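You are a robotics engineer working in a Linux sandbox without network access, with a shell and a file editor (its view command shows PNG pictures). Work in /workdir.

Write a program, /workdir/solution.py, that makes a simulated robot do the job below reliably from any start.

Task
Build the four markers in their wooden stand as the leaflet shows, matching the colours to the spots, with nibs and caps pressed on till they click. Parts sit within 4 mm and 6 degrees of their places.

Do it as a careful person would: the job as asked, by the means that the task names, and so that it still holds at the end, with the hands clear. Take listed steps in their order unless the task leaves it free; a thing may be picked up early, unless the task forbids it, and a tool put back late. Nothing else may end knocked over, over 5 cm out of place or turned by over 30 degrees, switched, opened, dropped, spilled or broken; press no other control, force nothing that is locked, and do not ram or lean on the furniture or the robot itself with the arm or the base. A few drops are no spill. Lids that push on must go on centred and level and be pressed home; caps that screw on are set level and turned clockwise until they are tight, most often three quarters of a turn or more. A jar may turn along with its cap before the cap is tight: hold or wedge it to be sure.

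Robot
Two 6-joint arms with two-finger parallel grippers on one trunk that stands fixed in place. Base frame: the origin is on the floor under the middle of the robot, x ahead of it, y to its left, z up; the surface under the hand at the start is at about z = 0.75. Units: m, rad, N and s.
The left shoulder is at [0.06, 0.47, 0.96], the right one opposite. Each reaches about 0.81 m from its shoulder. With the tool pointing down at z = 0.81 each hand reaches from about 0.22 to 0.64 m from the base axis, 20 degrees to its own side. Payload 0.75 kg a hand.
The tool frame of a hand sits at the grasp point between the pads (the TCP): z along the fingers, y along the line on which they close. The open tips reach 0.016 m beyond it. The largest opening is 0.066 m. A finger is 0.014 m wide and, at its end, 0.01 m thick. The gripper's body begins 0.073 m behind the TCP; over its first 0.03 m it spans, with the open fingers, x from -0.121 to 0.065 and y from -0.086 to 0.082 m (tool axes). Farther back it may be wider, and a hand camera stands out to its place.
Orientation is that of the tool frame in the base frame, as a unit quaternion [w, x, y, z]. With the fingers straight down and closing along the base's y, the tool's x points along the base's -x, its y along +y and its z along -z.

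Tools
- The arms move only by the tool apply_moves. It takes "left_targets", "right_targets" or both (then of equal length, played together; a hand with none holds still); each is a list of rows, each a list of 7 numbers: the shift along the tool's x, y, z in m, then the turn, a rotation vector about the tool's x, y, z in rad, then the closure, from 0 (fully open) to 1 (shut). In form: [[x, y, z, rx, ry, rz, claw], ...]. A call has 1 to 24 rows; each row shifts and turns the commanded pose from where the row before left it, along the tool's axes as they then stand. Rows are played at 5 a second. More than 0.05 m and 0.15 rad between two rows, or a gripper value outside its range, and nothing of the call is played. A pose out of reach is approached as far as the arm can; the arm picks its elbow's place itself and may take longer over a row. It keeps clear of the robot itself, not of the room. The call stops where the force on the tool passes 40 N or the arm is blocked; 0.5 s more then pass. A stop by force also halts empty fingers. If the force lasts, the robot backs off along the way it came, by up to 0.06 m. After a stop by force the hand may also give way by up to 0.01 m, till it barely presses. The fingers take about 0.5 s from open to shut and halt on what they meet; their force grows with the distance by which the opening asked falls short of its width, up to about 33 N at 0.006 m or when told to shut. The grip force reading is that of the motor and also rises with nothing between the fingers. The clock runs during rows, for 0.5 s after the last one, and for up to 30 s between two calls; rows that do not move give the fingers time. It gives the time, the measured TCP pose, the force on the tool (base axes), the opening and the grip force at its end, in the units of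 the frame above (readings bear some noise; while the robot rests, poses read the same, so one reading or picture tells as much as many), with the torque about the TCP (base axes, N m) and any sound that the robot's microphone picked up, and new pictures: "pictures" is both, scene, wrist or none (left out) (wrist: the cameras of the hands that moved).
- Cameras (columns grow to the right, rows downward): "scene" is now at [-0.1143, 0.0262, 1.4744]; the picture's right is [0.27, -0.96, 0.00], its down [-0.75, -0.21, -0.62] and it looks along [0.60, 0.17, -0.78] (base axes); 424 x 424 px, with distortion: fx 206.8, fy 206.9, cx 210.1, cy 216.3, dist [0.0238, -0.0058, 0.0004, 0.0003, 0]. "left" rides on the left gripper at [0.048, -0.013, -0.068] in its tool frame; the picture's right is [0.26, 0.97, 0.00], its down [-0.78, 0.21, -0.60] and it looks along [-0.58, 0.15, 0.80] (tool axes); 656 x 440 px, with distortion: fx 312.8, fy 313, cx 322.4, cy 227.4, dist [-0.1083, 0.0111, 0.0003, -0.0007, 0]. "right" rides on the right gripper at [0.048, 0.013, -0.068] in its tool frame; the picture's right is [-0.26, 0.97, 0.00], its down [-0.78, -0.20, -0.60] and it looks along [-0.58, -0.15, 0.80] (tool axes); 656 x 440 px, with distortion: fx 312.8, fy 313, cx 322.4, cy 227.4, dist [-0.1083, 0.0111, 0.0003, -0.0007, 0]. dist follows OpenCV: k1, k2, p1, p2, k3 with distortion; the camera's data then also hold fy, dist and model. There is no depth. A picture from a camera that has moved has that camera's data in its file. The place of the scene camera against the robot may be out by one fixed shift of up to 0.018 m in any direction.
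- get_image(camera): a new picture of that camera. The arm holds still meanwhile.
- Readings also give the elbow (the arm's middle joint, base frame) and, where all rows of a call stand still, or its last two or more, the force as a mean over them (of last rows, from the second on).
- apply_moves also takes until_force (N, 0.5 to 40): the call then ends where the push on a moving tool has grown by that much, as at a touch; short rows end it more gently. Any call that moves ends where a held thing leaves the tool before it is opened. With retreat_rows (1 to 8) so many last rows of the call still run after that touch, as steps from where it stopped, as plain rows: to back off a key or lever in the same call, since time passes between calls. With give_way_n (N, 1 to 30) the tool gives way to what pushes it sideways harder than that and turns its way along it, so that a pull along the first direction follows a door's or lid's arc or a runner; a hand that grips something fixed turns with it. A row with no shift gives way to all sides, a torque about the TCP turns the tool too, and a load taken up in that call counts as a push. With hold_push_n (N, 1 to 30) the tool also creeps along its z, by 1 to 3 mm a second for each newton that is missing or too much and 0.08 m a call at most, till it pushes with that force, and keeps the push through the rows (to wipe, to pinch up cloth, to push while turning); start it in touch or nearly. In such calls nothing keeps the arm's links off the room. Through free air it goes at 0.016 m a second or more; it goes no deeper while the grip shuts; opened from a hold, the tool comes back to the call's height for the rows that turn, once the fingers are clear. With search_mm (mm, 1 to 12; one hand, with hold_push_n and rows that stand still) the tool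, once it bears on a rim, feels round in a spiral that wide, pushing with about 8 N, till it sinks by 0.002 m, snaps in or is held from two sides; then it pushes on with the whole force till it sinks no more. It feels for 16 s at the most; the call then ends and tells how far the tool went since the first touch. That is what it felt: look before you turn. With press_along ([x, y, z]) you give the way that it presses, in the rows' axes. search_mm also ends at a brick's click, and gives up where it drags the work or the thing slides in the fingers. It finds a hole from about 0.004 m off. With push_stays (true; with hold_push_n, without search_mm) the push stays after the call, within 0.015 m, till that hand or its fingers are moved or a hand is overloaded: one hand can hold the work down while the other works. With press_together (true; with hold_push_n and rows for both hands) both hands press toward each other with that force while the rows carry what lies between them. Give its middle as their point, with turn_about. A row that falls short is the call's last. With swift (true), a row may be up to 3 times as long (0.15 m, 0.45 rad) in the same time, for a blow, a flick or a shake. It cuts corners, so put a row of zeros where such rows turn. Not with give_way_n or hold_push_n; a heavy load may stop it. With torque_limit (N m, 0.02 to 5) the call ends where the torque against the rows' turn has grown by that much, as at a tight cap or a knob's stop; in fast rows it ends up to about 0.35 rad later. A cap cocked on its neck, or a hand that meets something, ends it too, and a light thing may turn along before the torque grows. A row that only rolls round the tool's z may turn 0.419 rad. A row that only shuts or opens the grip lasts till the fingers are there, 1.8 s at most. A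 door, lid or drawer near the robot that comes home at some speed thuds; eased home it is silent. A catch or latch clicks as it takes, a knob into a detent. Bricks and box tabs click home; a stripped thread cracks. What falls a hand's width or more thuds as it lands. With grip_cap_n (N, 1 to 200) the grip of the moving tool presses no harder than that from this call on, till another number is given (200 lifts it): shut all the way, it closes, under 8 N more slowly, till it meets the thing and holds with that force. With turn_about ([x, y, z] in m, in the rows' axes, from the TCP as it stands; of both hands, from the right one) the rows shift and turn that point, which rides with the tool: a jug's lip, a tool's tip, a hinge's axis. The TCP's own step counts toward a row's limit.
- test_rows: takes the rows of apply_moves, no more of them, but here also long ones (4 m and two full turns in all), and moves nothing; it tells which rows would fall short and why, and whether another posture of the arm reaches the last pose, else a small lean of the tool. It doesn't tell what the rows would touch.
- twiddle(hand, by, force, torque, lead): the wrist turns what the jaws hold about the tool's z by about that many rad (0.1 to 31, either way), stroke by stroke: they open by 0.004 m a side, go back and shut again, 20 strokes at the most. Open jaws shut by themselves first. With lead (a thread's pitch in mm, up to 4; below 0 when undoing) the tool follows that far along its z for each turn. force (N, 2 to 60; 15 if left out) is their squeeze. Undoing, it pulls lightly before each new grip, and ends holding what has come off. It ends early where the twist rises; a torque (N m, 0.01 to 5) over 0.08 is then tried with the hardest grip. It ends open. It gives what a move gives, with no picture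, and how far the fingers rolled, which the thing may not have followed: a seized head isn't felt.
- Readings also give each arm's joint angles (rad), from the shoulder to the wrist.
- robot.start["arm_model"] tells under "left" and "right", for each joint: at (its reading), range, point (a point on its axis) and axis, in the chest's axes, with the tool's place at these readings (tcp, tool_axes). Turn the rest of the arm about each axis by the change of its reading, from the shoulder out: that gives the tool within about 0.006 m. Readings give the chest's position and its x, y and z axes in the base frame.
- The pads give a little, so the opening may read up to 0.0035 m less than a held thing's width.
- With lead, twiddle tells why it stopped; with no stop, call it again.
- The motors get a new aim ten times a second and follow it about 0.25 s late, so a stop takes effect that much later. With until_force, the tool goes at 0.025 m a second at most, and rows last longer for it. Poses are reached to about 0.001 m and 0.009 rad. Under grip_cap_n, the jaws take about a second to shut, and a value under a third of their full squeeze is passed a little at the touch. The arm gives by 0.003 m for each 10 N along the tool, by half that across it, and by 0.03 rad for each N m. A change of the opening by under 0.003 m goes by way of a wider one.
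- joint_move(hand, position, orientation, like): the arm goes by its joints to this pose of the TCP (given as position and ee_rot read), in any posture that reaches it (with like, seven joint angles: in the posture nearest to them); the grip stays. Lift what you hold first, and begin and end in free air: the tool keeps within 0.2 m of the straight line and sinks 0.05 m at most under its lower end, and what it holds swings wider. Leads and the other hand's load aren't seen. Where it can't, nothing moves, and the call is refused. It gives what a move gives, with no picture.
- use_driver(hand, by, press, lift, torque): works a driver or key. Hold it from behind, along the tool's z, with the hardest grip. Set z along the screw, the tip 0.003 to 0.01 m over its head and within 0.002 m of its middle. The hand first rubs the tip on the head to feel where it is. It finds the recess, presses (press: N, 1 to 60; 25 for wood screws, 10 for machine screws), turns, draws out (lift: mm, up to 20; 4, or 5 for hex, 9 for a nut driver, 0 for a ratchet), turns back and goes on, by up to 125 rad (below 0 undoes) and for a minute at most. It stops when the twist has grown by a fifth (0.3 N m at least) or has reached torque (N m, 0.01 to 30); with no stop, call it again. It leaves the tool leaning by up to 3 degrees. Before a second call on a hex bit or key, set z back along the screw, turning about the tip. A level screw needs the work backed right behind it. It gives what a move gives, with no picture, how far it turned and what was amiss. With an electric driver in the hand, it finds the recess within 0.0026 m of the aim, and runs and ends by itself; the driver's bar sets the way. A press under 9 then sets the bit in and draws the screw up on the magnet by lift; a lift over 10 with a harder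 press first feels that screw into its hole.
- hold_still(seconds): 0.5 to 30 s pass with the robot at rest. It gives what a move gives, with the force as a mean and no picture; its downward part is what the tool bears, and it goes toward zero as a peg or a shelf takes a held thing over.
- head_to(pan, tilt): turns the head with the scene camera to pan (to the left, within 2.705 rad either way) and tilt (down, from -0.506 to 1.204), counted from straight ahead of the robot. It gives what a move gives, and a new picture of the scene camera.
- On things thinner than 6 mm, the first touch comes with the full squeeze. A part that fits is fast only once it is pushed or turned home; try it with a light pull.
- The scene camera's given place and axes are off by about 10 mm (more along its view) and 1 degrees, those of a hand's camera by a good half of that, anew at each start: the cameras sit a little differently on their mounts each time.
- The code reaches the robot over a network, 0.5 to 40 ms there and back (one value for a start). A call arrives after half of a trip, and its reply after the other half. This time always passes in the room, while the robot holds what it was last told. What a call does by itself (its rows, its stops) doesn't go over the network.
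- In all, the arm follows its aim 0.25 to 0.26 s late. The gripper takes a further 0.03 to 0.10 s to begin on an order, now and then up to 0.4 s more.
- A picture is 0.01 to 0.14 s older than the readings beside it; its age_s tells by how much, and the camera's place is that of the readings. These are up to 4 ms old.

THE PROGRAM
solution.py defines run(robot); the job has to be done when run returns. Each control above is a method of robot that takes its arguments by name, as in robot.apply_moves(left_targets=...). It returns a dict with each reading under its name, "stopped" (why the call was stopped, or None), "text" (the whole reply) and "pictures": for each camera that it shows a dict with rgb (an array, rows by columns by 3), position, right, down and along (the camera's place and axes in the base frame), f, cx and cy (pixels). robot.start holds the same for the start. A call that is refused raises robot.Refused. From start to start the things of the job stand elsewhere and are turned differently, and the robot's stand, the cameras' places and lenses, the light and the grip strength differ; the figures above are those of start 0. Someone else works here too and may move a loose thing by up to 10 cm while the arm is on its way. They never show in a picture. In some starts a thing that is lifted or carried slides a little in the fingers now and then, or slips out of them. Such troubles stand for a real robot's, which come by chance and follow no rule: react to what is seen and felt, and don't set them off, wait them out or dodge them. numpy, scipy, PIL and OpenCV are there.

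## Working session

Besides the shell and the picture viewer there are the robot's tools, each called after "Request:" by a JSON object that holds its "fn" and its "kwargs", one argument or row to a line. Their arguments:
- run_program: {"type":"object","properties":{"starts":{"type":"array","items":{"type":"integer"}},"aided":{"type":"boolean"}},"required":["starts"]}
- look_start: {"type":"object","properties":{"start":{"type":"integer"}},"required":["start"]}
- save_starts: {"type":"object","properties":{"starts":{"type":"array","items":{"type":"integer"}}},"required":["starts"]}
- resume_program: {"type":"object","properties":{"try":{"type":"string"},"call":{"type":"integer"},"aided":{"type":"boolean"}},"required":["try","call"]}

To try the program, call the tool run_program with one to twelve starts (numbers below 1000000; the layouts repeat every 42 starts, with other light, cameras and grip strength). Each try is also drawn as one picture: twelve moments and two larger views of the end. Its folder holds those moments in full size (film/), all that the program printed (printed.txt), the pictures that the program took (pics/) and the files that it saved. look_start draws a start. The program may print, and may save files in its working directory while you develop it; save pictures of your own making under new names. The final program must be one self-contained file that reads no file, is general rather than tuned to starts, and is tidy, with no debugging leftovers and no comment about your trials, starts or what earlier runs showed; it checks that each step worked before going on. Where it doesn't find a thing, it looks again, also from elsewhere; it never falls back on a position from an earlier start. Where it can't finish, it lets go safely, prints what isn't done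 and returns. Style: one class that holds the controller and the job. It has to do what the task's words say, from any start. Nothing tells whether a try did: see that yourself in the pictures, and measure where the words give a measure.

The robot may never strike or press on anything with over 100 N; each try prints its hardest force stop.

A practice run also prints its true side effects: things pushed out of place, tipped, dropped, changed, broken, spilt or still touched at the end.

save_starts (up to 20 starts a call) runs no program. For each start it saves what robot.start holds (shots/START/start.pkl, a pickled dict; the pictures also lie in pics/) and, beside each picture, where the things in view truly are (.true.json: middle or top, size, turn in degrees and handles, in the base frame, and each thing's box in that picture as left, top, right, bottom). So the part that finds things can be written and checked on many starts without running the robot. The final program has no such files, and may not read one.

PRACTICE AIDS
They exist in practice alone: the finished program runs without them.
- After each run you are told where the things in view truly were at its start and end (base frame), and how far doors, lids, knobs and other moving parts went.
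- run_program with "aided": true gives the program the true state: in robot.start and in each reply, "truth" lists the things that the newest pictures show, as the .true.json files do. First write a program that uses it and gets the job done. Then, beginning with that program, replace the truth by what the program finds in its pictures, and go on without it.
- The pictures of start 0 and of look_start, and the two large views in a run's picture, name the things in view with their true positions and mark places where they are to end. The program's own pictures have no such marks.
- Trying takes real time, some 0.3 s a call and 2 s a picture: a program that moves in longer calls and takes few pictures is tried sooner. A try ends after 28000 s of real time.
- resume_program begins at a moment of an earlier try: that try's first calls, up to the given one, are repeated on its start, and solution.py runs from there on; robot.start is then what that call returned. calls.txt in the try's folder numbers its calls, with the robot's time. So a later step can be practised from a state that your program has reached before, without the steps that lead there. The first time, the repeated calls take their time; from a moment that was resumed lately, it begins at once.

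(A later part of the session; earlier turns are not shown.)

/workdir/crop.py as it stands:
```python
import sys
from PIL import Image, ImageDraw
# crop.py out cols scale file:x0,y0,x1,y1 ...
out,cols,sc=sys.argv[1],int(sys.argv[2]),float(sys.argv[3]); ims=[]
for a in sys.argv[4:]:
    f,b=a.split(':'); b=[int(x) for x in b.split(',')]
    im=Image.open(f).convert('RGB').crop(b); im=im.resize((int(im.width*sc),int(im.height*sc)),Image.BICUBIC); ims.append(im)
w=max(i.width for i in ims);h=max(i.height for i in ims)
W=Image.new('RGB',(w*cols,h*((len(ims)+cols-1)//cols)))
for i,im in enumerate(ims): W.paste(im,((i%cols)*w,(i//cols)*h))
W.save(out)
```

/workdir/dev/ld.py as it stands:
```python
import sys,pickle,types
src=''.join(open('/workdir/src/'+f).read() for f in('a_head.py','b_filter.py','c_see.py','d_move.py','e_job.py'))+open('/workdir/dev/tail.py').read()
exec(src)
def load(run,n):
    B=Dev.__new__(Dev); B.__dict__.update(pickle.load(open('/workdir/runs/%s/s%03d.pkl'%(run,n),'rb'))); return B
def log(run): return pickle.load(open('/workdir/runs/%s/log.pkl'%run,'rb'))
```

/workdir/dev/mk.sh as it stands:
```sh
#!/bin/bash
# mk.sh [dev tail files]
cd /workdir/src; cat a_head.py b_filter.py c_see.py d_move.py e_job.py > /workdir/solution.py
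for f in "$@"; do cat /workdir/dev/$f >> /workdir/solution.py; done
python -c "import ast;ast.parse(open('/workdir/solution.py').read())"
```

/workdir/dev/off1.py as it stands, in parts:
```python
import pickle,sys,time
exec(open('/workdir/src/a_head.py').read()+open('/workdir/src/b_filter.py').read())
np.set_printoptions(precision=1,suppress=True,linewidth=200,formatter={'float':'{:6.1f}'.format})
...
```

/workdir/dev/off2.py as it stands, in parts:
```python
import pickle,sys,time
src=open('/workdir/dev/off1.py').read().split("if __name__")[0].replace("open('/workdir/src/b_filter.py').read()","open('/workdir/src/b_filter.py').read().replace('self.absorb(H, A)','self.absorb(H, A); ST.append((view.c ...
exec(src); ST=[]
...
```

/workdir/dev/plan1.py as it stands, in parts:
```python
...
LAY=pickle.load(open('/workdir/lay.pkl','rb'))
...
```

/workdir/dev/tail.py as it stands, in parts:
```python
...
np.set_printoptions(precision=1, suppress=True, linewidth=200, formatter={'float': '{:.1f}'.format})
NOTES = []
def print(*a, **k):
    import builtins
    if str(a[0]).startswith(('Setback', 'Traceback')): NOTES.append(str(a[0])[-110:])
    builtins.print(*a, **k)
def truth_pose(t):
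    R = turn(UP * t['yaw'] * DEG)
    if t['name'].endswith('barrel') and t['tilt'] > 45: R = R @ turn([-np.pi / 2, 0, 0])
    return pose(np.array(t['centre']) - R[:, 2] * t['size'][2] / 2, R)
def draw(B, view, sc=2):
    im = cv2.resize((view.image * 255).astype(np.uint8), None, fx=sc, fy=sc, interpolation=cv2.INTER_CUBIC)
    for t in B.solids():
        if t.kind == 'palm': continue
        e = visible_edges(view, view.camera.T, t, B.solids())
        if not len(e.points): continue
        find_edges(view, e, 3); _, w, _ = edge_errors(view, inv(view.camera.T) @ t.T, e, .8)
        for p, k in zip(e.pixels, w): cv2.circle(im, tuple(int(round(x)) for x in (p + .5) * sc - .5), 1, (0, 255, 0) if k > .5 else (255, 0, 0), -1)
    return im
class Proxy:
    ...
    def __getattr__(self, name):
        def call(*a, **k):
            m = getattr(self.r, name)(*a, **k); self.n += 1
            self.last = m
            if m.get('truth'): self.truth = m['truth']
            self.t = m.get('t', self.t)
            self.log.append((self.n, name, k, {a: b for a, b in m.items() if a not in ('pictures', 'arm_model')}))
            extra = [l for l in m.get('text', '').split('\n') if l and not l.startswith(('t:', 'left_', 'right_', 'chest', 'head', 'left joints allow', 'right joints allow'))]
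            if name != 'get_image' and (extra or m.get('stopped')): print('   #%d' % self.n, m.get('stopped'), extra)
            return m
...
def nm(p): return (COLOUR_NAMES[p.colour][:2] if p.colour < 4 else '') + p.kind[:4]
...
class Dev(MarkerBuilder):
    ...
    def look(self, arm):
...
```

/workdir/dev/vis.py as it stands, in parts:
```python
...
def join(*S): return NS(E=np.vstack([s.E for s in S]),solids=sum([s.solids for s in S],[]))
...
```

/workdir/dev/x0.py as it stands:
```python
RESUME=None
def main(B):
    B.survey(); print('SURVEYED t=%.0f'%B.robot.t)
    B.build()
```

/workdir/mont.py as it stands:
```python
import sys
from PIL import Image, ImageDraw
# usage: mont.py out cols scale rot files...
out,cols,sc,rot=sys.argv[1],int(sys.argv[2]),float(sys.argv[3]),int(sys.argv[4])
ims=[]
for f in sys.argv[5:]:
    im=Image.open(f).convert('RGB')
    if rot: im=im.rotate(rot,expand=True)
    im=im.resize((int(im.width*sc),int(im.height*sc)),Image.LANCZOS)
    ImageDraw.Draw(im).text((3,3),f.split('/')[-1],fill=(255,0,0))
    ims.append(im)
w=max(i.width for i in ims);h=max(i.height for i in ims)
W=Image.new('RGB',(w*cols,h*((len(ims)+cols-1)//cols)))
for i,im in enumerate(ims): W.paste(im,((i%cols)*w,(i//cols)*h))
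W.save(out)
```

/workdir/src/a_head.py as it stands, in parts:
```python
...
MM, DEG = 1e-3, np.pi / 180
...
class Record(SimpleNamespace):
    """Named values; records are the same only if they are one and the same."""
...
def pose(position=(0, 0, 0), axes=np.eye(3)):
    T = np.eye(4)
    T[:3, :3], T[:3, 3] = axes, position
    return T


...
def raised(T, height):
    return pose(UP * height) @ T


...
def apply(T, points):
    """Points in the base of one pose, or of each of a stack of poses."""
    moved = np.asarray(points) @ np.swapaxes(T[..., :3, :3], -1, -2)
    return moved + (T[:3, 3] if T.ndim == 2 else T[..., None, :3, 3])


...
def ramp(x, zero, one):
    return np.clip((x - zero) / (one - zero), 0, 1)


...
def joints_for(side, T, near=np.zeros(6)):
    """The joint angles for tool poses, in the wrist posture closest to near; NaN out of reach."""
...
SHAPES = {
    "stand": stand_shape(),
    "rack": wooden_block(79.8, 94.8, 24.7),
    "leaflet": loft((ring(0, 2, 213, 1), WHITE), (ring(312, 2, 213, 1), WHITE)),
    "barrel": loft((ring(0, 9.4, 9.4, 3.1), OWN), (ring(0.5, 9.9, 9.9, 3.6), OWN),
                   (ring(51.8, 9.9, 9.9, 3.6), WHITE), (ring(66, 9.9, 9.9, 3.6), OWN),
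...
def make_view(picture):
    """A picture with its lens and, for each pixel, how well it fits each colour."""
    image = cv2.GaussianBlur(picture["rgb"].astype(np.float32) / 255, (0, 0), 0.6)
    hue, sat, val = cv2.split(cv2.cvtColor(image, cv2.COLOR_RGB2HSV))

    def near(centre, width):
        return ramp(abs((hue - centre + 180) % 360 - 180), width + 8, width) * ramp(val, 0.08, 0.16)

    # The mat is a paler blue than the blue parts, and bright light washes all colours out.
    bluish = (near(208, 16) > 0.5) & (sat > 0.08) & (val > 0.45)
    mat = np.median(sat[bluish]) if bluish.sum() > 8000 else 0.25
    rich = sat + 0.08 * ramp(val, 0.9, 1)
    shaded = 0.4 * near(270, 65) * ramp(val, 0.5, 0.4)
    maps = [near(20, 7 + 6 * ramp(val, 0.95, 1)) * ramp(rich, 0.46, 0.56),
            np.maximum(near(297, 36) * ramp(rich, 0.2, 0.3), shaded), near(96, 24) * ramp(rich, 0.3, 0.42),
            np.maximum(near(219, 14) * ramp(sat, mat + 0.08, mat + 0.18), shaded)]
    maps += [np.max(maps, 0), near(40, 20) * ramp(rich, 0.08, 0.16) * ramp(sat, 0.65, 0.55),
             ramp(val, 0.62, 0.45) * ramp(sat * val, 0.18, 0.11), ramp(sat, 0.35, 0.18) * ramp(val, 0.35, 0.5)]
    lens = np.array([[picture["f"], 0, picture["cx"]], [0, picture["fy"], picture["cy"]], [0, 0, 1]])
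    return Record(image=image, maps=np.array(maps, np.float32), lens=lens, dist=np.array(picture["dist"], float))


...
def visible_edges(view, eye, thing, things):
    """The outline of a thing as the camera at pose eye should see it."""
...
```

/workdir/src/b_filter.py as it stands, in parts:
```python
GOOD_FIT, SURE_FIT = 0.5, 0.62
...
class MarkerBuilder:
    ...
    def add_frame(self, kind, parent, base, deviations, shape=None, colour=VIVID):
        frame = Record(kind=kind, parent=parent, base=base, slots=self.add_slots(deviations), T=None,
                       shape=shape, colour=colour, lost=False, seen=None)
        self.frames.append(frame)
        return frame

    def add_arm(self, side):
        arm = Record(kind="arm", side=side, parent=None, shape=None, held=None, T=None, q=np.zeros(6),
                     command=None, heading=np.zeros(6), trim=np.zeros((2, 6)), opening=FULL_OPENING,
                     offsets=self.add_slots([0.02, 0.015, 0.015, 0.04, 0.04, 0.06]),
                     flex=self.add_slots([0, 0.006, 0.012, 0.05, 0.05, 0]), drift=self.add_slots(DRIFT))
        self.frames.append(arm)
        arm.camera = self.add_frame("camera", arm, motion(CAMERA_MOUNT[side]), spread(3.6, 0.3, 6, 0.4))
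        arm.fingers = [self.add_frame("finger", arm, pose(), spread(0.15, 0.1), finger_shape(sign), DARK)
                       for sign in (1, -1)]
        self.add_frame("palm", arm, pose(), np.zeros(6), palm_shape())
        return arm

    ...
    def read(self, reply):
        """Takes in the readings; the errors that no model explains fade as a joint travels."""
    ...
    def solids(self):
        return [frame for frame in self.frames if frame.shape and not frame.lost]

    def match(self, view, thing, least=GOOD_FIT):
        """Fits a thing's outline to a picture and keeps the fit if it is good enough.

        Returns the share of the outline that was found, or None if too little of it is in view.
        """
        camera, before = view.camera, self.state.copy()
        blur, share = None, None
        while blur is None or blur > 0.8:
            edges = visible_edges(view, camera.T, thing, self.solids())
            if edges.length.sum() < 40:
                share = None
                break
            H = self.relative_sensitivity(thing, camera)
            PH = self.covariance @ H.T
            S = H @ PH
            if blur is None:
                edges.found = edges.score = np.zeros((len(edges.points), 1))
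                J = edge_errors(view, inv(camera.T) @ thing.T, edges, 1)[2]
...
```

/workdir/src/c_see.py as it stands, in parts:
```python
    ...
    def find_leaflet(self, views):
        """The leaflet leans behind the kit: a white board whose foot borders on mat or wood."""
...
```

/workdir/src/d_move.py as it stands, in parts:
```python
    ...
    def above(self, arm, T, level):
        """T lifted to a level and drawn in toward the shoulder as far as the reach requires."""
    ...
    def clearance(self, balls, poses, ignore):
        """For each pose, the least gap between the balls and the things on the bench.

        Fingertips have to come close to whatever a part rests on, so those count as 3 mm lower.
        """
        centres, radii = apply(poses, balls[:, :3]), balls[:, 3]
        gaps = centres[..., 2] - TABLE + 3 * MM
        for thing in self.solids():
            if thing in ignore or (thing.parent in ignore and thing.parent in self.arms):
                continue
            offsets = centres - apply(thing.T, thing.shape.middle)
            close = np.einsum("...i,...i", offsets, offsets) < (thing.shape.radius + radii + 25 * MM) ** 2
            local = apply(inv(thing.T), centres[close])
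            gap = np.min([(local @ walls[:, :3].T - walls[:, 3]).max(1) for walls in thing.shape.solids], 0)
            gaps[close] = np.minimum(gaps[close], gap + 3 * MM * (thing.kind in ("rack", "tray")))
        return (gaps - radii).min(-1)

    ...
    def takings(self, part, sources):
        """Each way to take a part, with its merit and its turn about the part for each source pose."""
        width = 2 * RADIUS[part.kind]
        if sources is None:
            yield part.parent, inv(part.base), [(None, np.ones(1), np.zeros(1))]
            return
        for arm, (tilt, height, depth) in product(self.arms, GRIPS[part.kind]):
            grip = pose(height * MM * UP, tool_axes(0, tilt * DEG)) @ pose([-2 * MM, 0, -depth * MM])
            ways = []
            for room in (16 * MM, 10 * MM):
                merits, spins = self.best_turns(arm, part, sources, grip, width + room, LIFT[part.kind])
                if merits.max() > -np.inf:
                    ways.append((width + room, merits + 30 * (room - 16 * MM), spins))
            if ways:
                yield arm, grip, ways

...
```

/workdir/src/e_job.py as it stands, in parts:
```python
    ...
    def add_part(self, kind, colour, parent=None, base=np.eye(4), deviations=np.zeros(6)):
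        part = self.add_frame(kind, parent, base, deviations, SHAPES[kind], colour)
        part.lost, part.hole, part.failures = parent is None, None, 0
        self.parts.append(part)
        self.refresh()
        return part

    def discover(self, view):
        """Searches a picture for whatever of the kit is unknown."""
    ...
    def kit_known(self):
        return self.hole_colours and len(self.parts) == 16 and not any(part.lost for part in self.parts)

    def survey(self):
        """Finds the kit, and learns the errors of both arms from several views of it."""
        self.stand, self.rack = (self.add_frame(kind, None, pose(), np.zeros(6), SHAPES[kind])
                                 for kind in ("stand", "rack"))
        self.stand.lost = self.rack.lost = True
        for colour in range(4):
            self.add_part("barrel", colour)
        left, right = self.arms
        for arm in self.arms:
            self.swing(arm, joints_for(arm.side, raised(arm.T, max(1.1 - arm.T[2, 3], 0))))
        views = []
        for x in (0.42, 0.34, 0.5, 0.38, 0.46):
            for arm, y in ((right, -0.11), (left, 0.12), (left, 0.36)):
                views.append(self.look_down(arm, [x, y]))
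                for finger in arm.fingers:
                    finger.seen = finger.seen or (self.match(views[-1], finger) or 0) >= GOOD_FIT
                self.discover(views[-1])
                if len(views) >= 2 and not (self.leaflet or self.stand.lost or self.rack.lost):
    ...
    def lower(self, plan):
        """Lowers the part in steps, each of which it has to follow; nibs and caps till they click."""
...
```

```bash
cd /workdir; dev/mk.sh tail.py x0.py; cd dev; python - <<'E'
from plan1 import *
for s in (2,22,27,35,38,14,17,24,0):
    print(s,[(t['centre'][:2],t['yaw']) for t in sorted([t for t in LAY[s] if t['name'].endswith('barrel')],key=lambda t:t['centre'][1])],[(t['centre'][:2],t['yaw']) for t in LAY[s] if 'stand' in t['name']])
E
```

```text
2 [([0.466, 0.329], -87.0), ([0.462, 0.375], -90.0), ([0.462, 0.411], -89.0), ([0.462, 0.475], -90.0)] [([0.5, 0.107], 166.0)]
22 [([0.462, 0.325], -90.0), ([0.458, 0.361], -89.0), ([0.461, 0.431], -89.0), ([0.46, 0.484], -94.0)] [([0.482, 0.161], 148.0)]
27 [([0.455, 0.287], -94.0), ([0.464, 0.333], -86.0), ([0.462, 0.375], -90.0), ([0.459, 0.412], -91.0)] [([0.46, 0.192], 5.0)]
35 [([0.363, 0.378], -98.0), ([0.362, 0.425], -90.0), ([0.361, 0.489], -89.0), ([0.362, 0.525], -90.0)] [([0.349, 0.21], 109.0)]
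38 [([0.512, 0.175], -90.0), ([0.511, 0.211], -89.0), ([0.51, 0.282], -92.0), ([0.512, 0.325], -90.0)] [([0.57, -0.004], 138.0)]
14 [([0.462, 0.325], -90.0), ([0.458, 0.363], -91.0), ([0.463, 0.428], -90.0), ([0.462, 0.475], -90.0)] [([0.519, 0.164], -110.0)]
17 [([0.409, 0.235], -90.0), ([0.412, 0.275], -90.0), ([0.408, 0.314], -95.0), ([0.405, 0.37], -87.0)] [([0.428, 0.047], -47.0)]
24 [([0.455, 0.221], -91.0), ([0.458, 0.276], -90.0), ([0.465, 0.314], -92.0), ([0.463, 0.375], -81.0)] [([0.46, 0.121], -10.0)]
0 [([0.46, 0.325], -86.0), ([0.462, 0.368], -89.0), ([0.464, 0.409], -87.0), ([0.462, 0.473], -87.0)] [([0.46, 0.142], 144.0)]
```

Request:
{"fn": "run_program", "kwargs": {
  "starts": [0,1,3,5],
  "aided": true
}}

```text
start 0: the program ran to its end; ended at 91 s after 68 calls; force stops 0; side effects: none; picture: runs/018_start0/film.png
truly, at the start (base frame, m): marker stand middle [0.46, 0.142, 0.768], turned 144.0 degrees; orange marker barrel middle [0.462, 0.368, 0.775], turned -89.0 degrees; orange ink cartridge middle [0.52, -0.055, 0.802], turned -90.0 degrees; purple marker barrel middle [0.462, 0.473, 0.775], turned -87.0 degrees; purple ink cartridge middle [0.52, -0.155, 0.802], turned -90.0 degrees; green marker barrel middle [0.46, 0.325, 0.775], turned -86.0 degrees; green ink cartridge middle [0.52, -0.005, 0.802], turned -90.0 degrees; blue marker barrel middle [0.464, 0.409, 0.775], turned -87.0 degrees; blue ink cartridge middle [0.52, -0.105, 0.802], turned -90.0 degrees; marker nib middle [0.46, -0.005, 0.797], turned -90.0 degrees; orange round cap middle [0.4, -0.155, 0.789], turned -90.0 degrees; marker nib middle [0.46, -0.055, 0.797], turned -90.0 degrees; purple round cap middle [0.4, -0.105, 0.789], turned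 -90.0 degrees; marker nib middle [0.46, -0.105, 0.797], turned -90.0 degrees; green round cap middle [0.4, -0.055, 0.789], turned -90.0 degrees; marker nib middle [0.46, -0.155, 0.797], turned -90.0 degrees
truly, at the end (base frame, m): marker stand middle [0.46, 0.142, 0.768], turned 144.0 degrees; orange marker barrel middle [0.462, 0.368, 0.775], turned -89.0 degrees; orange ink cartridge middle [0.52, -0.055, 0.802], turned -90.0 degrees; purple marker barrel middle [0.462, 0.473, 0.775], turned -87.0 degrees; purple ink cartridge middle [0.52, -0.155, 0.802], turned -90.0 degrees; green marker barrel middle [0.46, 0.325, 0.775], turned -86.0 degrees; green ink cartridge middle [0.52, -0.005, 0.802], turned -90.0 degrees; blue marker barrel middle [0.464, 0.409, 0.775], turned -87.0 degrees; blue ink cartridge middle [0.52, -0.105, 0.802], turned -90.0 degrees; marker nib middle [0.46, -0.005, 0.797], turned -90.0 degrees; orange round cap middle [0.4, -0.155, 0.789], turned -90.0 degrees; marker nib middle [0.46, -0.055, 0.797], turned -90.0 degrees; purple round cap middle [0.4, -0.105, 0.789], turned -90.0 degrees; marker nib middle [0.46, -0.105, 0.797], turned -90.0 degrees; green round cap middle [0.4, -0.055, 0.789], turned -90.0 degrees; marker nib middle [0.46, -0.155, 0.797], turned -90.0 degrees
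 #7 look r jump[0.0 0.0 0.0] miss []  
 #13 look l jump[2.8 7.2 3.6] miss ['nib']  
 #16 look l jump[-2.0 -2.8 1.7] miss []  stan e[-1.5 1.0 -0.0] z0 t0
 #21 look r jump[-0.1 1.2 -0.2] miss []  stan e[-1.0 1.2 -0.0] z0 t0
 #27 look l jump[-0.5 0.8 -0.1] miss ['orcart']  stan e[-1.9 1.6 -0.0] z0 t0
 #30 look l jump[-0.0 -0.1 0.4] miss []  stan e[-1.7 1.5 -0.0] z0 t0
 #35 look r jump[3.2 -1.7 -0.1] miss []  stan e[0.0 3.6 -0.0] z0 t0
 #41 look l jump[0.2 -0.3 -0.8] miss []  stan e[0.1 3.9 -0.0] z0 t0
 #46 look r jump[-3.2 -0.1 -1.0] miss []  stan e[-0.3 3.4 -0.1] z0 t0
 #50 look r jump[1.8 1.2 0.9] miss []  stan e[-0.1 3.6 -0.1] z0 t0
 #53 look r jump[0.2 -0.5 0.9] miss []  stan e[-0.1 3.5 -0.1] z0 t0
 #59 look l jump[0.0 0.0 0.0] miss []  stan e[-0.1 3.5 -0.1] z0 t0
 #64 look l jump[0.0 0.0 0.0] miss []  stan e[-0.1 3.5 -0.1] z0 t0
 #68 look l jump[0.0 0.0 0.0] miss []  stan e[-0.1 3.5 -0.1] z0 t0
SURVEYED t=91
Traceback (most recent call last):
  File "solution.py", line 1378, in run
    try: main(B)
         ~~~~^^^
  File "solution.py", line 1384, in main
    B.build()
    ~~~~~~~^^
  File "solution.py", line 1267, in build
    self.move(plan)
    ~~~~~~~~~^^^^^^
  File "solution.py", line 1356, in move
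    self.save()
    ~~~~~~~~~^^
  File "solution.py", line 1368, in save
    pickle.dump(d, open('s%03d.pkl' % self.robot.n, 'wb'))
    ~~~~~~~~~~~^^^^^^^^^^^^^^^^^^^^^^^^^^^^^^^^^^^^^^^^^^^
_pickle.PicklingError: Can't pickle <class '<run_path>.Record'>: import of module '<run_path>' failed

SUMMARY ["^^^^^^^\n_pickle.PicklingError: Can't pickle <class '<run_path>.Record'>: import of module '<run_path>' failed\n"]
t=91 calls=68 cpu=21

start 1: the program ran to its end; ended at 1 s after 1 calls; force stops 0; side effects: none; picture: runs/018_start1/film.png
truly, at the start (base frame, m): marker stand middle [0.362, 0.208, 0.768], turned 16.0 degrees; orange marker barrel middle [0.312, 0.425, 0.775], turned -90.0 degrees; orange ink cartridge middle [0.37, -0.005, 0.802], turned -90.0 degrees; purple marker barrel middle [0.312, 0.516, 0.775], turned -86.0 degrees; purple ink cartridge middle [0.37, -0.105, 0.802], turned -90.0 degrees; green marker barrel middle [0.312, 0.375, 0.775], turned -90.0 degrees; green ink cartridge middle [0.37, 0.045, 0.802], turned -90.0 degrees; blue marker barrel middle [0.312, 0.475, 0.775], turned -90.0 degrees; blue ink cartridge middle [0.37, -0.055, 0.802], turned -90.0 degrees; marker nib middle [0.31, 0.045, 0.797], turned -90.0 degrees; orange round cap middle [0.25, -0.105, 0.789], turned -90.0 degrees; marker nib middle [0.31, -0.005, 0.797], turned -90.0 degrees; purple round cap middle [0.25, -0.055, 0.789], turned -90.0 degrees; marker nib middle [0.31, -0.055, 0.797], turned -90.0 degrees; green round cap middle [0.25, -0.005, 0.789], turned -90.0 degrees; marker nib middle [0.31, -0.105, 0.797], turned -90.0 degrees
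truly, at the end (base frame, m): marker stand middle [0.362, 0.208, 0.768], turned 16.0 degrees; orange marker barrel middle [0.312, 0.425, 0.775], turned -90.0 degrees; orange ink cartridge middle [0.37, -0.005, 0.802], turned -90.0 degrees; purple marker barrel middle [0.312, 0.516, 0.775], turned -86.0 degrees; purple ink cartridge middle [0.37, -0.105, 0.802], turned -90.0 degrees; green marker barrel middle [0.312, 0.375, 0.775], turned -90.0 degrees; green ink cartridge middle [0.37, 0.045, 0.802], turned -90.0 degrees; blue marker barrel middle [0.312, 0.475, 0.775], turned -90.0 degrees; blue ink cartridge middle [0.37, -0.055, 0.802], turned -90.0 degrees; marker nib middle [0.31, 0.045, 0.797], turned -90.0 degrees; orange round cap middle [0.25, -0.105, 0.789], turned -90.0 degrees; marker nib middle [0.31, -0.005, 0.797], turned -90.0 degrees; purple round cap middle [0.25, -0.055, 0.789], turned -90.0 degrees; marker nib middle [0.31, -0.055, 0.797], turned -90.0 degrees; green round cap middle [0.25, -0.005, 0.789], turned -90.0 degrees; marker nib middle [0.31, -0.105, 0.797], turned -90.0 degrees
  r = _umath_linalg.det(a, signature=signature)
, 1).tolist(),
                        ~~~~~~~~~~~~~~~~~~~~^^^^^^^^^^^
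  File "scipy/spatial/transform/_rotation.pyx", line 1159, in scipy.spatial.transform._rotation.Rotation.from_matrix
    u, s, vh = gufunc(a, signature=signature)
               ~~~~~~^^^^^^^^^^^^^^^^^^^^^^^^
    raise LinAlgError("SVD did not converge")
numpy.linalg.LinAlgError: SVD did not converge

SUMMARY []
t=1 calls=1 cpu=1

start 3: the program ran to its end; ended at 57 s after 44 calls; force stops 0; side effects: none; picture: runs/018_start3/film.png
truly, at the start (base frame, m): marker stand middle [0.372, 0.086, 0.768], turned -123.0 degrees; orange marker barrel middle [0.356, 0.267, 0.775], turned -94.0 degrees; orange ink cartridge middle [0.42, -0.155, 0.802], turned -90.0 degrees; purple marker barrel middle [0.361, 0.367, 0.775], turned -89.0 degrees; purple ink cartridge middle [0.42, -0.255, 0.802], turned -90.0 degrees; green marker barrel middle [0.362, 0.225, 0.775], turned -90.0 degrees; green ink cartridge middle [0.42, -0.105, 0.802], turned -90.0 degrees; blue marker barrel middle [0.361, 0.313, 0.775], turned -90.0 degrees; blue ink cartridge middle [0.42, -0.205, 0.802], turned -90.0 degrees; marker nib middle [0.36, -0.105, 0.797], turned -90.0 degrees; orange round cap middle [0.3, -0.255, 0.789], turned -90.0 degrees; marker nib middle [0.36, -0.155, 0.797], turned -90.0 degrees; purple round cap middle [0.3, -0.205, 0.789], turned -90.0 degrees; marker nib middle [0.36, -0.205, 0.797], turned -90.0 degrees; green round cap middle [0.3, -0.155, 0.789], turned -90.0 degrees; marker nib middle [0.36, -0.255, 0.797], turned -90.0 degrees
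truly, at the end (base frame, m): marker stand middle [0.372, 0.086, 0.768], turned -123.0 degrees; orange marker barrel middle [0.356, 0.267, 0.775], turned -94.0 degrees; orange ink cartridge middle [0.42, -0.155, 0.802], turned -90.0 degrees; purple marker barrel middle [0.361, 0.367, 0.775], turned -89.0 degrees; purple ink cartridge middle [0.42, -0.255, 0.802], turned -90.0 degrees; green marker barrel middle [0.362, 0.225, 0.775], turned -90.0 degrees; green ink cartridge middle [0.42, -0.105, 0.802], turned -90.0 degrees; blue marker barrel middle [0.361, 0.313, 0.775], turned -90.0 degrees; blue ink cartridge middle [0.42, -0.205, 0.802], turned -90.0 degrees; marker nib middle [0.36, -0.105, 0.797], turned -90.0 degrees; orange round cap middle [0.3, -0.255, 0.789], turned -90.0 degrees; marker nib middle [0.36, -0.155, 0.797], turned -90.0 degrees; purple round cap middle [0.3, -0.205, 0.789], turned -90.0 degrees; marker nib middle [0.36, -0.205, 0.797], turned -90.0 degrees; green round cap middle [0.3, -0.155, 0.789], turned -90.0 degrees; marker nib middle [0.36, -0.255, 0.797], turned -90.0 degrees
 #6 look r jump[0.0 0.0 0.0] miss []  
 #12 look l jump[2.6 -3.7 6.8] miss []  stan e[11.4 -3.1 0.0] z0 t0
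 #15 look l jump[-0.5 -0.5 1.1] miss []  stan e[9.0 -1.1 0.0] z0 t0
 #20 look r jump[2.4 -0.9 1.6] miss []  stan e[10.3 -1.3 -0.1] z0 t0
 #25 look r jump[0.8 2.1 0.1] miss []  stan e[11.3 -0.0 -0.1] z0 t0
 #29 look r jump[-0.3 -0.1 0.5] miss []  stan e[11.2 -0.2 -0.1] z0 t0
 #35 look l jump[-1.3 2.6 -3.4] miss []  stan e[10.5 -0.8 -0.1] z0 t0
 #40 look l jump[1.4 0.0 -0.8] miss []  stan e[10.7 -1.4 -0.1] z0 t0
 #44 look l jump[-0.9 -0.2 0.3] miss []  stan e[10.4 -1.3 -0.1] z0 t0
SURVEYED t=57
Traceback (most recent call last):
  File "solution.py", line 1378, in run
    try: main(B)
         ~~~~^^^
  File "solution.py", line 1384, in main
    B.build()
    ~~~~~~~^^
  File "solution.py", line 1267, in build
    self.move(plan)
    ~~~~~~~~~^^^^^^
  File "solution.py", line 1356, in move
    self.save()
    ~~~~~~~~~^^
  File "solution.py", line 1368, in save
    pickle.dump(d, open('s%03d.pkl' % self.robot.n, 'wb'))
    ~~~~~~~~~~~^^^^^^^^^^^^^^^^^^^^^^^^^^^^^^^^^^^^^^^^^^^
_pickle.PicklingError: Can't pickle <class '<run_path>.Record'>: import of module '<run_path>' failed

SUMMARY ["^^^^^^^\n_pickle.PicklingError: Can't pickle <class '<run_path>.Record'>: import of module '<run_path>' failed\n"]
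t=57 calls=44 cpu=16

start 5: the program ran to its end; ended at 58 s after 44 calls; force stops 0; side effects: none; picture: runs/018_start5/film.png
truly, at the start (base frame, m): marker stand middle [0.367, 0.113, 0.768], turned 45.0 degrees; orange marker barrel middle [0.363, 0.335, 0.775], turned -92.0 degrees; orange ink cartridge middle [0.42, -0.105, 0.802], turned -90.0 degrees; purple marker barrel middle [0.354, 0.436, 0.775], turned -91.0 degrees; purple ink cartridge middle [0.42, -0.205, 0.802], turned -90.0 degrees; green marker barrel middle [0.36, 0.282, 0.775], turned -93.0 degrees; green ink cartridge middle [0.42, -0.055, 0.802], turned -90.0 degrees; blue marker barrel middle [0.362, 0.375, 0.775], turned -90.0 degrees; blue ink cartridge middle [0.42, -0.155, 0.802], turned -90.0 degrees; marker nib middle [0.36, -0.055, 0.797], turned -90.0 degrees; orange round cap middle [0.3, -0.205, 0.789], turned -90.0 degrees; marker nib middle [0.36, -0.105, 0.797], turned -90.0 degrees; purple round cap middle [0.3, -0.155, 0.789], turned -90.0 degrees; marker nib middle [0.36, -0.155, 0.797], turned -90.0 degrees; green round cap middle [0.3, -0.105, 0.789], turned -90.0 degrees; marker nib middle [0.36, -0.205, 0.797], turned -90.0 degrees
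truly, at the end (base frame, m): marker stand middle [0.367, 0.113, 0.768], turned 45.0 degrees; orange marker barrel middle [0.363, 0.335, 0.775], turned -92.0 degrees; orange ink cartridge middle [0.42, -0.105, 0.802], turned -90.0 degrees; purple marker barrel middle [0.354, 0.436, 0.775], turned -91.0 degrees; purple ink cartridge middle [0.42, -0.205, 0.802], turned -90.0 degrees; green marker barrel middle [0.36, 0.282, 0.775], turned -93.0 degrees; green ink cartridge middle [0.42, -0.055, 0.802], turned -90.0 degrees; blue marker barrel middle [0.362, 0.375, 0.775], turned -90.0 degrees; blue ink cartridge middle [0.42, -0.155, 0.802], turned -90.0 degrees; marker nib middle [0.36, -0.055, 0.797], turned -90.0 degrees; orange round cap middle [0.3, -0.205, 0.789], turned -90.0 degrees; marker nib middle [0.36, -0.105, 0.797], turned -90.0 degrees; purple round cap middle [0.3, -0.155, 0.789], turned -90.0 degrees; marker nib middle [0.36, -0.155, 0.797], turned -90.0 degrees; green round cap middle [0.3, -0.105, 0.789], turned -90.0 degrees; marker nib middle [0.36, -0.205, 0.797], turned -90.0 degrees
 #7 look r jump[0.0 0.0 0.0] miss []  
 #13 look l jump[4.2 0.9 -5.9] miss []  
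 #16 look l jump[-2.5 -0.5 1.0] miss []  stan e[2.3 1.2 -0.0] z0 t0
 #20 look r jump[-1.2 -0.5 0.9] miss []  stan e[1.0 0.3 -0.1] z0 t0
 #25 look r jump[1.0 2.6 0.1] miss []  stan e[2.1 1.5 -0.1] z0 t0
 #29 look r jump[0.3 -0.1 0.4] miss []  stan e[2.1 1.4 -0.1] z0 t0
 #35 look l jump[0.6 1.1 -1.0] miss []  stan e[1.6 1.1 -0.1] z0 t0
 #40 look l jump[1.0 -1.0 0.4] miss []  stan e[2.0 0.4 -0.0] z0 t0
 #44 look l jump[-0.1 0.5 0.1] miss []  stan e[2.0 0.3 -0.0] z0 t0
SURVEYED t=58
Traceback (most recent call last):
  File "solution.py", line 1378, in run
    try: main(B)
         ~~~~^^^
  File "solution.py", line 1384, in main
    B.build()
    ~~~~~~~^^
  File "solution.py", line 1267, in build
    self.move(plan)
    ~~~~~~~~~^^^^^^
  File "solution.py", line 1356, in move
    self.save()
    ~~~~~~~~~^^
  File "solution.py", line 1368, in save
    pickle.dump(d, open('s%03d.pkl' % self.robot.n, 'wb'))
    ~~~~~~~~~~~^^^^^^^^^^^^^^^^^^^^^^^^^^^^^^^^^^^^^^^^^^^
_pickle.PicklingError: Can't pickle <class '<run_path>.Record'>: import of module '<run_path>' failed

SUMMARY ["^^^^^^^\n_pickle.PicklingError: Can't pickle <class '<run_path>.Record'>: import of module '<run_path>' failed\n"]
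t=58 calls=44 cpu=17
```

```bash
cd /workdir; cat > dev/sub.py <<'E'
def sub(f,a,b,n=1):
    s=open('/workdir/'+f).read(); assert s.count(a)>=1,(f,a); assert n==0 or s.count(a)==n,(f,a,s.count(a)); open('/workdir/'+f,'w').write(s.replace(a,b))
def cut(f,a,b,new):
    s=open('/workdir/'+f).read(); i=s.index(a); j=s.index(b,i); open('/workdir/'+f,'w').write(s[:i]+new+s[j:])
E
cd dev; python - <<'E'
from sub import *
sub('dev/tail.py',"NOTES = []\n","""import sys, types
sys.modules['devmod'] = types.ModuleType('devmod'); sys.modules['devmod'].Record = Record; Record.__module__ = 'devmod'
NOTES = []
""")
cut('dev/tail.py',"def print(*a, **k):","def truth_pose","""def print(*a, **k):
    import builtins
    if str(a[0]).startswith(('Setback', 'Traceback')): NOTES.append('#%d ' % CALLS[0] + str(a[0])[-110:].replace('Setback: ', ''))
    if __name__ == 'ld' or str(a[0]).startswith(('SUMMARY', 't=')): builtins.print(*a, **k)
    if __name__ != 'ld':
        with open('dev.txt', 'a') as f: builtins.print(*a, **k, file=f)
CALLS = [0]
""")
sub('dev/tail.py',"self.n += 1\n","self.n += 1; CALLS[0] = self.n\n")
sub('src/e_job.py',"joints_for(arm.side, raised(arm.T, max(1.1 - arm.T[2, 3], 0)))","joints_for(arm.side, self.above(arm, arm.T, 1.05))")
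sub('src/d_move.py',"for room in (16 * MM, 10 * MM):","for room in (16 * MM, 10 * MM, 7 * MM):")
sub('src/d_move.py',"""                    ways.append((width + room, merits + 30 * (room - 16 * MM), spins))
""","""                    ways.append((width + room, merits + 4000 * ((room - 7 * MM) * (25 * MM - room) - 81e-6), spins))
""") if 0 else None
sub('src/d_move.py',"""                    ways.append((width + room, merits + 30 * (room - 16 * MM), spins))
""","""                    ways.append((width + room, merits - 4000 * (room - 16 * MM) ** 2, spins))
                if merits.min() > 0.7:
                    break
""")
sub('src/d_move.py',"""        Fingertips have to come close to whatever a part rests on, so those count as 3 mm lower.
""","""        Fingertips have to come close to whatever lies on the table, so that counts as 3 mm smaller.
""")
sub('src/d_move.py',"""gap + 3 * MM * (thing.kind in ("rack", "tray")))""","""gap + 3 * MM * (thing.parent is None and thing is not self.stand))""")
E
OMP_NUM_THREADS=1 python plan1.py 2 22 27 > /tmp/p1.txt & OMP_NUM_THREADS=1 python plan1.py 35 38 14 24; wait; cat /tmp/p1.txt; cd ..; python mont.py /tmp/m.png 3 .33 0 runs/018_start0/o0{07,13,16,21,27,30,59,64,68}.jpg
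```

```text
35 | l60 l60 l60 l60 | l25 l25 l25 l35 | r45 r45 r25>R l45 l25>R l45 | l25 l25 l25 l25 21s
38 | l80 l70 l80>S l35 l80>S r50 | r45 r45 r45 r35 | r45 r45 r45 r45 | r35 r45 r45 r45 21s
14 | l60 l60 l60 l70 | l35 l45v0.6 r45 r25>R l35 | r45 l25>S l55 r35>S l55 r25>S l55 | l25 l25 l35 l45 45s
24 | l70 l60 l70 l70>S l20 | r45 r45 r55 r60 | r45 r55 r45 r45 | l35 r45 l45 r45 15s
 2 | l60 l60 l60 l60 | l35 r45 l45 r55 | r45 r55 r45 r55 | l25 l25 l35 r60 14s
22 | l60 l60 l70 l60v0.5 | l25 l45 l55 r60 | l45 r55 r55 r55 | l25 l25 l35 r60 16s
27 | l70 l60 l60 l60 | l45v0.6 r55 r60 r25>R l45 | l55 r55 r25>R:0.1 l45v0.6 r25>R:0.1 l45v0.6 | l25 l35 l45 r55 17s
```

View /tmp/m.png

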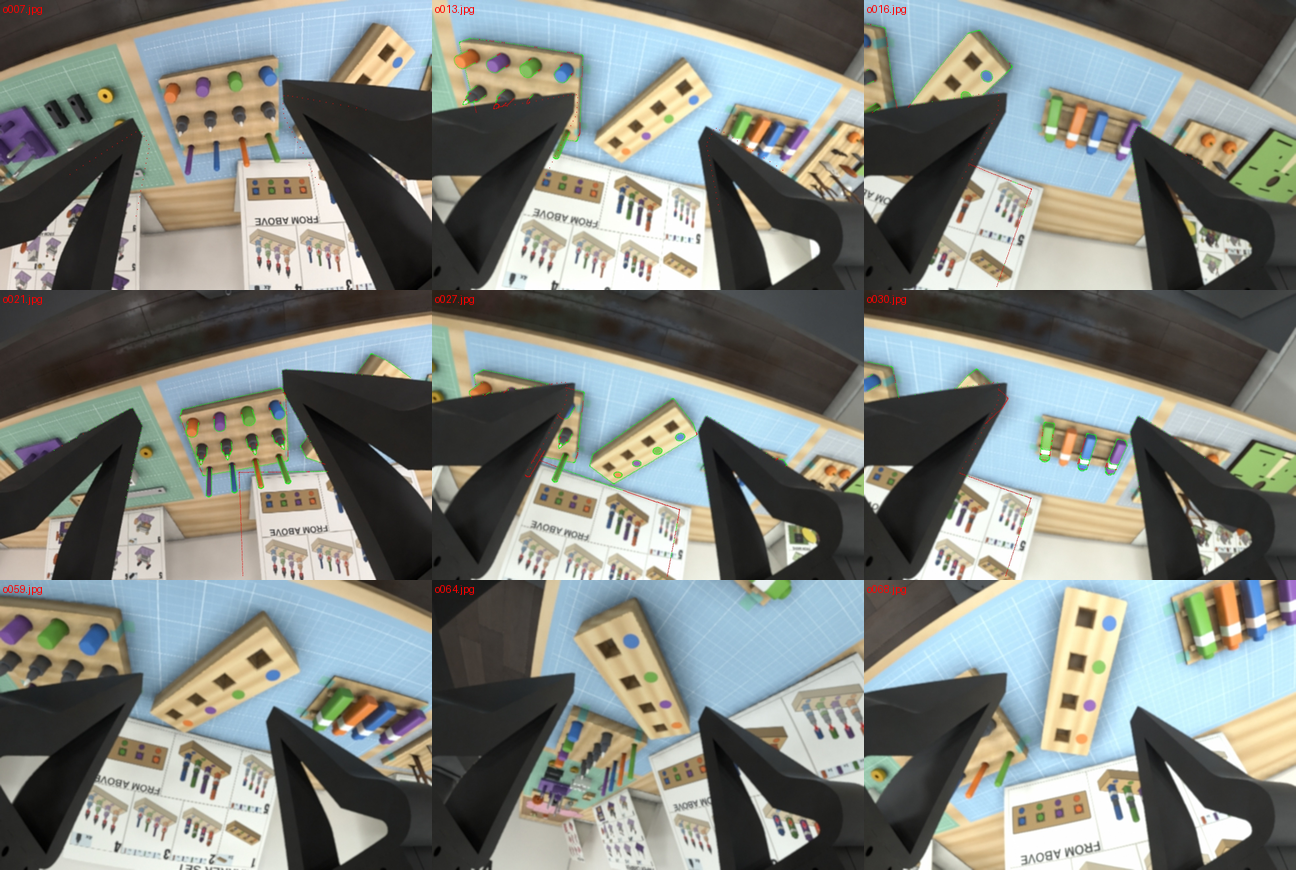

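```bash
cd /workdir; ls runs/018_start0/pics | head -8; cat > dev/hs.py <<'E'
import cv2,sys,numpy as np
from PIL import Image
im=np.array(Image.open(sys.argv[1]).convert('RGB')).astype(np.float32)/255; im=cv2.GaussianBlur(im,(0,0),.6); h=cv2.cvtColor(im,cv2.COLOR_RGB2HSV)
for a in sys.argv[2:]:
    x0,y0,x1,y1=map(int,a.split(',')); n=max(abs(x1-x0),abs(y1-y0))//3+1
    print(' '.join('%d/%.2f/%.2f'%tuple(h[int(y),int(x)]) for x,y in np.linspace([x0,y0],[x1,y1],n)))
E
f=$(ls runs/018_start0/pics/*.png | sed -n 3p); echo $f; python dev/hs.py $f 310,180,342,184 327,160,320,220 150,90,180,60; python crop.py /tmp/m.png 1 4 $f:260,130,420,250
```

```text
000_left.json
000_left.png
000_right.json
000_right.png
000_scene.json
000_scene.png
008_right.json
008_right.png
runs/018_start0/pics/000_scene.png
34/0.37/0.77 34/0.39/0.74 35/0.41/0.72 35/0.40/0.71 35/0.41/0.69 34/0.41/0.68 35/0.40/0.66 37/0.18/0.72 39/0.09/0.77 42/0.07/0.78 49/0.05/0.93
34/0.10/0.79 35/0.10/0.78 35/0.10/0.76 31/0.21/0.58 34/0.35/0.65 35/0.39/0.67 35/0.36/0.73 35/0.41/0.68 34/0.36/0.75 34/0.35/0.79 34/0.37/0.78 34/0.33/0.86 42/0.26/0.80 134/0.18/0.74 142/0.20/0.75 142/0.20/0.74 142/0.20/0.75 140/0.21/0.76 142/0.20/0.77 143/0.21/0.76 142/0.21/0.76
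310/0.01/0.34 53/0.01/0.37 29/0.02/0.37 36/0.02/0.37 37/0.02/0.53 36/0.03/0.97 40/0.03/0.99 45/0.03/0.99 38/0.02/1.00 41/0.03/1.00 46/0.02/1.00
```

View /tmp/m.png

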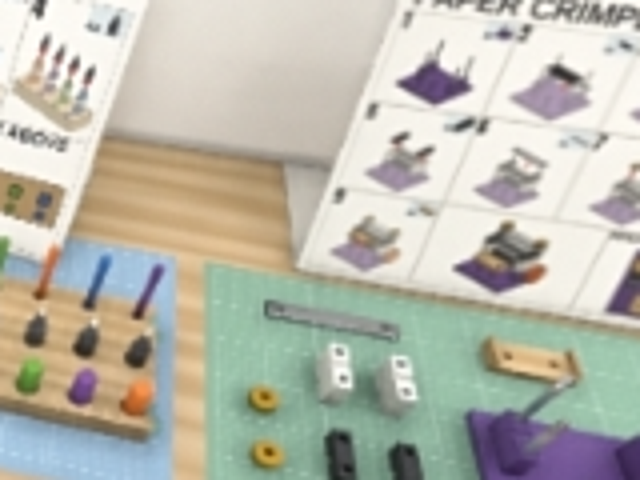

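```bash
cd /workdir; f=runs/018_start0/pics/017_left.png; python dev/hs.py $f 310,180,342,184 327,160,320,220 150,90,180,60; python crop.py /tmp/m.png 1 3 $f:260,130,420,250
```

```text
Traceback (most recent call last):
  File "/workdir/dev/hs.py", line 3, in <module>
    im=np.array(Image.open(sys.argv[1]).convert('RGB')).astype(np.float32)/255; im=cv2.GaussianBlur(im,(0,0),.6); h=cv2.cvtColor(im,cv2.COLOR_RGB2HSV)
                ~~~~~~~~~~^^^^^^^^^^^^^
FileNotFoundError: [Errno 2] No such file or directory: 'runs/018_start0/pics/017_left.png'
Traceback (most recent call last):
  File "/workdir/crop.py", line 7, in <module>
    im=Image.open(f).convert('RGB').crop(b); im=im.resize((int(im.width*sc),int(im.height*sc)),Image.BICUBIC); ims.append(im)
       ~~~~~~~~~~^^^
FileNotFoundError: [Errno 2] No such file or directory: 'runs/018_start0/pics/017_left.png'
```

View /tmp/m.png

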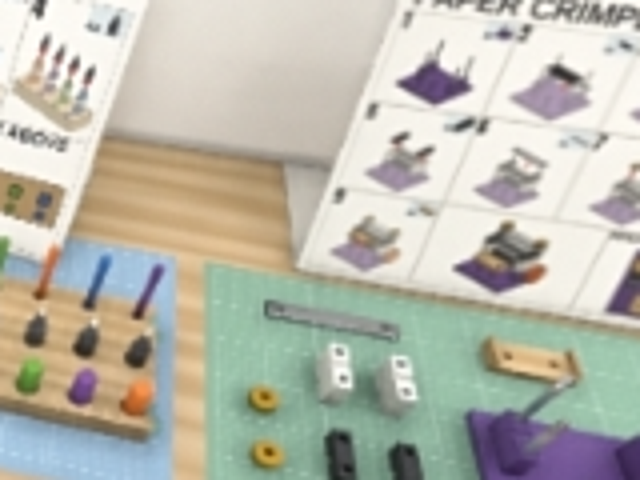

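```bash
cd /workdir; ls runs/018_start0/pics/*.png | xargs -n1 basename | tr '\n' ' '; f=$(ls runs/018_start0/pics/*left.png | sed -n 3p); echo $f; python dev/hs.py $f 310,180,342,184 327,160,320,220 150,90,180,60
```

```text
000_left.png 000_right.png 000_scene.png 008_right.png 016_left.png 020_left.png 026_right.png 034_left.png 037_left.png 043_right.png 051_left.png 057_right.png 062_right.png 065_right.png 073_left.png 079_left.png 083_left.png runs/018_start0/pics/020_left.png
34/0.39/0.47 34/0.41/0.43 27/0.60/0.58 24/0.59/0.89 24/0.49/0.95 24/0.50/0.95 25/0.53/0.95 25/0.61/0.90 28/0.48/0.57 34/0.34/0.50 33/0.33/0.49
21/0.61/0.64 24/0.61/0.85 24/0.57/0.94 24/0.57/0.94 24/0.53/0.95 24/0.51/0.95 24/0.49/0.95 24/0.49/0.95 24/0.49/0.95 24/0.50/0.95 24/0.52/0.95 25/0.54/0.95 24/0.56/0.95 25/0.58/0.95 24/0.48/0.93 26/0.06/0.98 185/0.03/0.99 80/0.01/0.97 23/0.34/0.93 24/0.58/0.87 20/0.34/0.78
39/0.31/0.79 39/0.31/0.76 38/0.31/0.74 38/0.33/0.71 38/0.34/0.67 44/0.26/0.91 43/0.26/0.92 43/0.26/0.91 44/0.28/0.87 42/0.32/0.55 41/0.33/0.49
```

```bash
cd /workdir; cat runs/018_start0/pics/020_left.json | head -c 600; echo; cd dev; python - <<'E'
from sub import *
sub('src/a_head.py',"near(20, 7 + 6 * ramp(val, 0.95, 1)) * ramp(rich, 0.46, 0.56),","near(20, 13) * ramp(rich + np.clip(27 - hue, -9, 6) / 60, 0.45, 0.55),")
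sub('src/b_filter.py',"""            edges = visible_edges(view, camera.T, thing, self.solids())
""","""            edges = visible_edges(view, camera.T, thing, screens)
""")
sub('src/b_filter.py',"""        blur, share = None, None
""","""        screens = [solid for solid in self.solids() if solid is not camera.parent.palm]
        blur, share = None, None
""")
sub('src/b_filter.py','        self.add_frame("palm"','        arm.palm = self.add_frame("palm"')
sub('dev/tail.py',"e = visible_edges(view, view.camera.T, t, B.solids())","e = visible_edges(view, view.camera.T, t, [s for s in B.solids() if s is not view.camera.parent.palm])")
E
cat >> ld.py <<'E'
import json
from PIL import Image
def pics(run):
    out=[]
    for f in sorted(glob.glob('/workdir/runs/%s/pics/*.png'%run)):
        if not os.path.basename(f).startswith('000'): out.append(f)
    return out
def loadpic(f):
    p=json.load(open(f[:-4]+'.json')); p['rgb']=np.array(Image.open(f).convert('RGB')); return p
class Replay:
    def __init__(s,run):
        s.L=log(run); s.P=dict(zip([e[0] for e in s.L if e[1]=='get_image'],pics(run))); s.truth=[]; s.n=0; s.t=0
        s.start=[e[3] for e in s.L if 'left_width' in e[3]][0]
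    def get_image(s,camera): return {'pictures':{camera:loadpic(s.P[s.n])}}
E
cat > rs.py <<'E'
# replays the survey pictures of runs
from ld import *
for run in sys.argv[1:]:
    R=Replay(run); B=MarkerBuilder(R); B.stand,B.rack=(B.add_frame(k,None,pose(),np.zeros(6),SHAPES[k]) for k in("stand","rack")); B.stand.lost=B.rack.lost=True
    for c in range(4): B.add_part('barrel',c)
    views=[]; out=[]
    for n,name,k,m in R.L:
        R.n=n
        if name!='get_image': B.read(m); continue
        arm=B.arms[k['camera']=='right']; v=B.look(arm); views.append(v)
        for f in arm.fingers: f.seen=f.seen or (B.match(v,f) or 0)>=GOOD_FIT
        B.discover(v)
        if len(views)>=2 and not(B.leaflet or B.stand.lost or B.rack.lost): B.find_leaflet(views)
        out.append(''.join(nm(p)[0] for p in [B.stand,B.rack]+B.parts[:4] if p.lost)+('' if B.hole_colours else 'H')+('' if len(B.parts)>4 else 'R'))
        if B.kit_known() or len(views)>8: break
    print(run,out)
E
python rs.py 018_start0 018_start3 018_start5 011_start0
```

```text
{"position": [0.285, 0.3076, 1.0984], "right": [-0.3486, 0.9363, -0.0432], "down": [0.7628, 0.3102, 0.5674], "along": [0.5446, 0.1648, -0.8223], "f": 312.8, "cx": 322.4, "cy": 227.4, "fy": 313.0, "dist": [-0.1083, 0.0111, 0.0003, -0.0007, 0], "model": "radial", "age_s": 0.033}
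018_start0 ['sopgbH', 'opgb', 'o', 'o', 'o', '']
018_start3 ['opgb', 'opgb', '']
018_start5 ['sopgbH', 'opgb', '']
011_start0 ['sopgbH', 'opgb', 'o', 'o', 'o', 'o', 'o', '']
```

```bash
cd /workdir/dev; cat > rs2.py <<'E'
import sys; sys.argv=['x']
from ld import *
om=MarkerBuilder.match
def mm(s,v,t,least=GOOD_FIT):
    r=om(s,v,t,least)
    if t.kind=='barrel' and t.colour==0:
        print('  m',r,least,apply(t.T,t.shape.middle)*1000,t.T[:3,2]*100)
        if not hasattr(mm,'d'): mm.d=1; cv2.imwrite('/tmp/m.png',np.hstack([draw(s,v,3)[390:750,780:1260,::-1],cv2.cvtColor(cv2.resize((v.maps[0]*255).astype(np.uint8),None,fx=3,fy=3)[390:750,780:1260],cv2.COLOR_GRAY2BGR)]))
    return r
MarkerBuilder.match=mm
sys.argv=['x','018_start0']
exec(open('rs.py').read().replace('from ld import *',''))
E
python rs2.py | head -20
```

```text
  m 0.37635731028925445 2 [413.0 682.5 768.0] [0.0 -100.0 0.0]
  m 0.2035051729106152 2 [416.1 718.3 768.0] [17.4 98.5 0.0]
  m 0.21077735053702304 2 [413.0 718.5 768.0] [0.0 100.0 0.0]
  m 0.6030388619346352 2 [462.9 367.6 768.0] [98.5 -17.4 0.0]
  m 0.3719465701254723 2 [409.9 682.8 768.0] [-17.4 -98.5 0.0]
  m 0.6023508550351588 2 [463.2 370.7 768.0] [100.0 -0.0 0.0]
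  m 0.6030388619346352 0.62 [462.9 367.6 768.0] [98.5 -17.4 0.0]
  m 0.20986000972162236 2 [406.9 628.4 768.0] [-34.2 -94.0 0.0]
  m 0.22047451124496398 2 [409.9 627.6 768.0] [-17.4 -98.5 0.0]
  m 0.22047451124496398 0.62 [409.9 627.6 768.0] [-17.4 -98.5 0.0]
  m 0.6798437029101272 2 [463.6 368.0 768.0] [98.5 -17.4 0.0]
  m 0.3631208943965386 2 [428.2 374.2 768.0] [-98.5 17.4 0.0]
  m 0.3604773406050383 2 [428.2 368.0 768.0] [-98.5 -17.4 0.0]
  m 0.6825483783615208 2 [463.6 374.2 768.0] [98.5 17.4 0.0]
  m 0.6774061417046452 2 [463.9 371.1 768.0] [100.0 -0.0 0.0]
  m 0.357572020878434 2 [427.9 371.1 768.0] [-100.0 0.0 0.0]
  m 0.6825483783615208 0.62 [463.1 370.5 771.4] [100.0 1.2 1.3]
018_start0 ['sopgbH', 'opgb', 'o', 'o', 'o', '']
```

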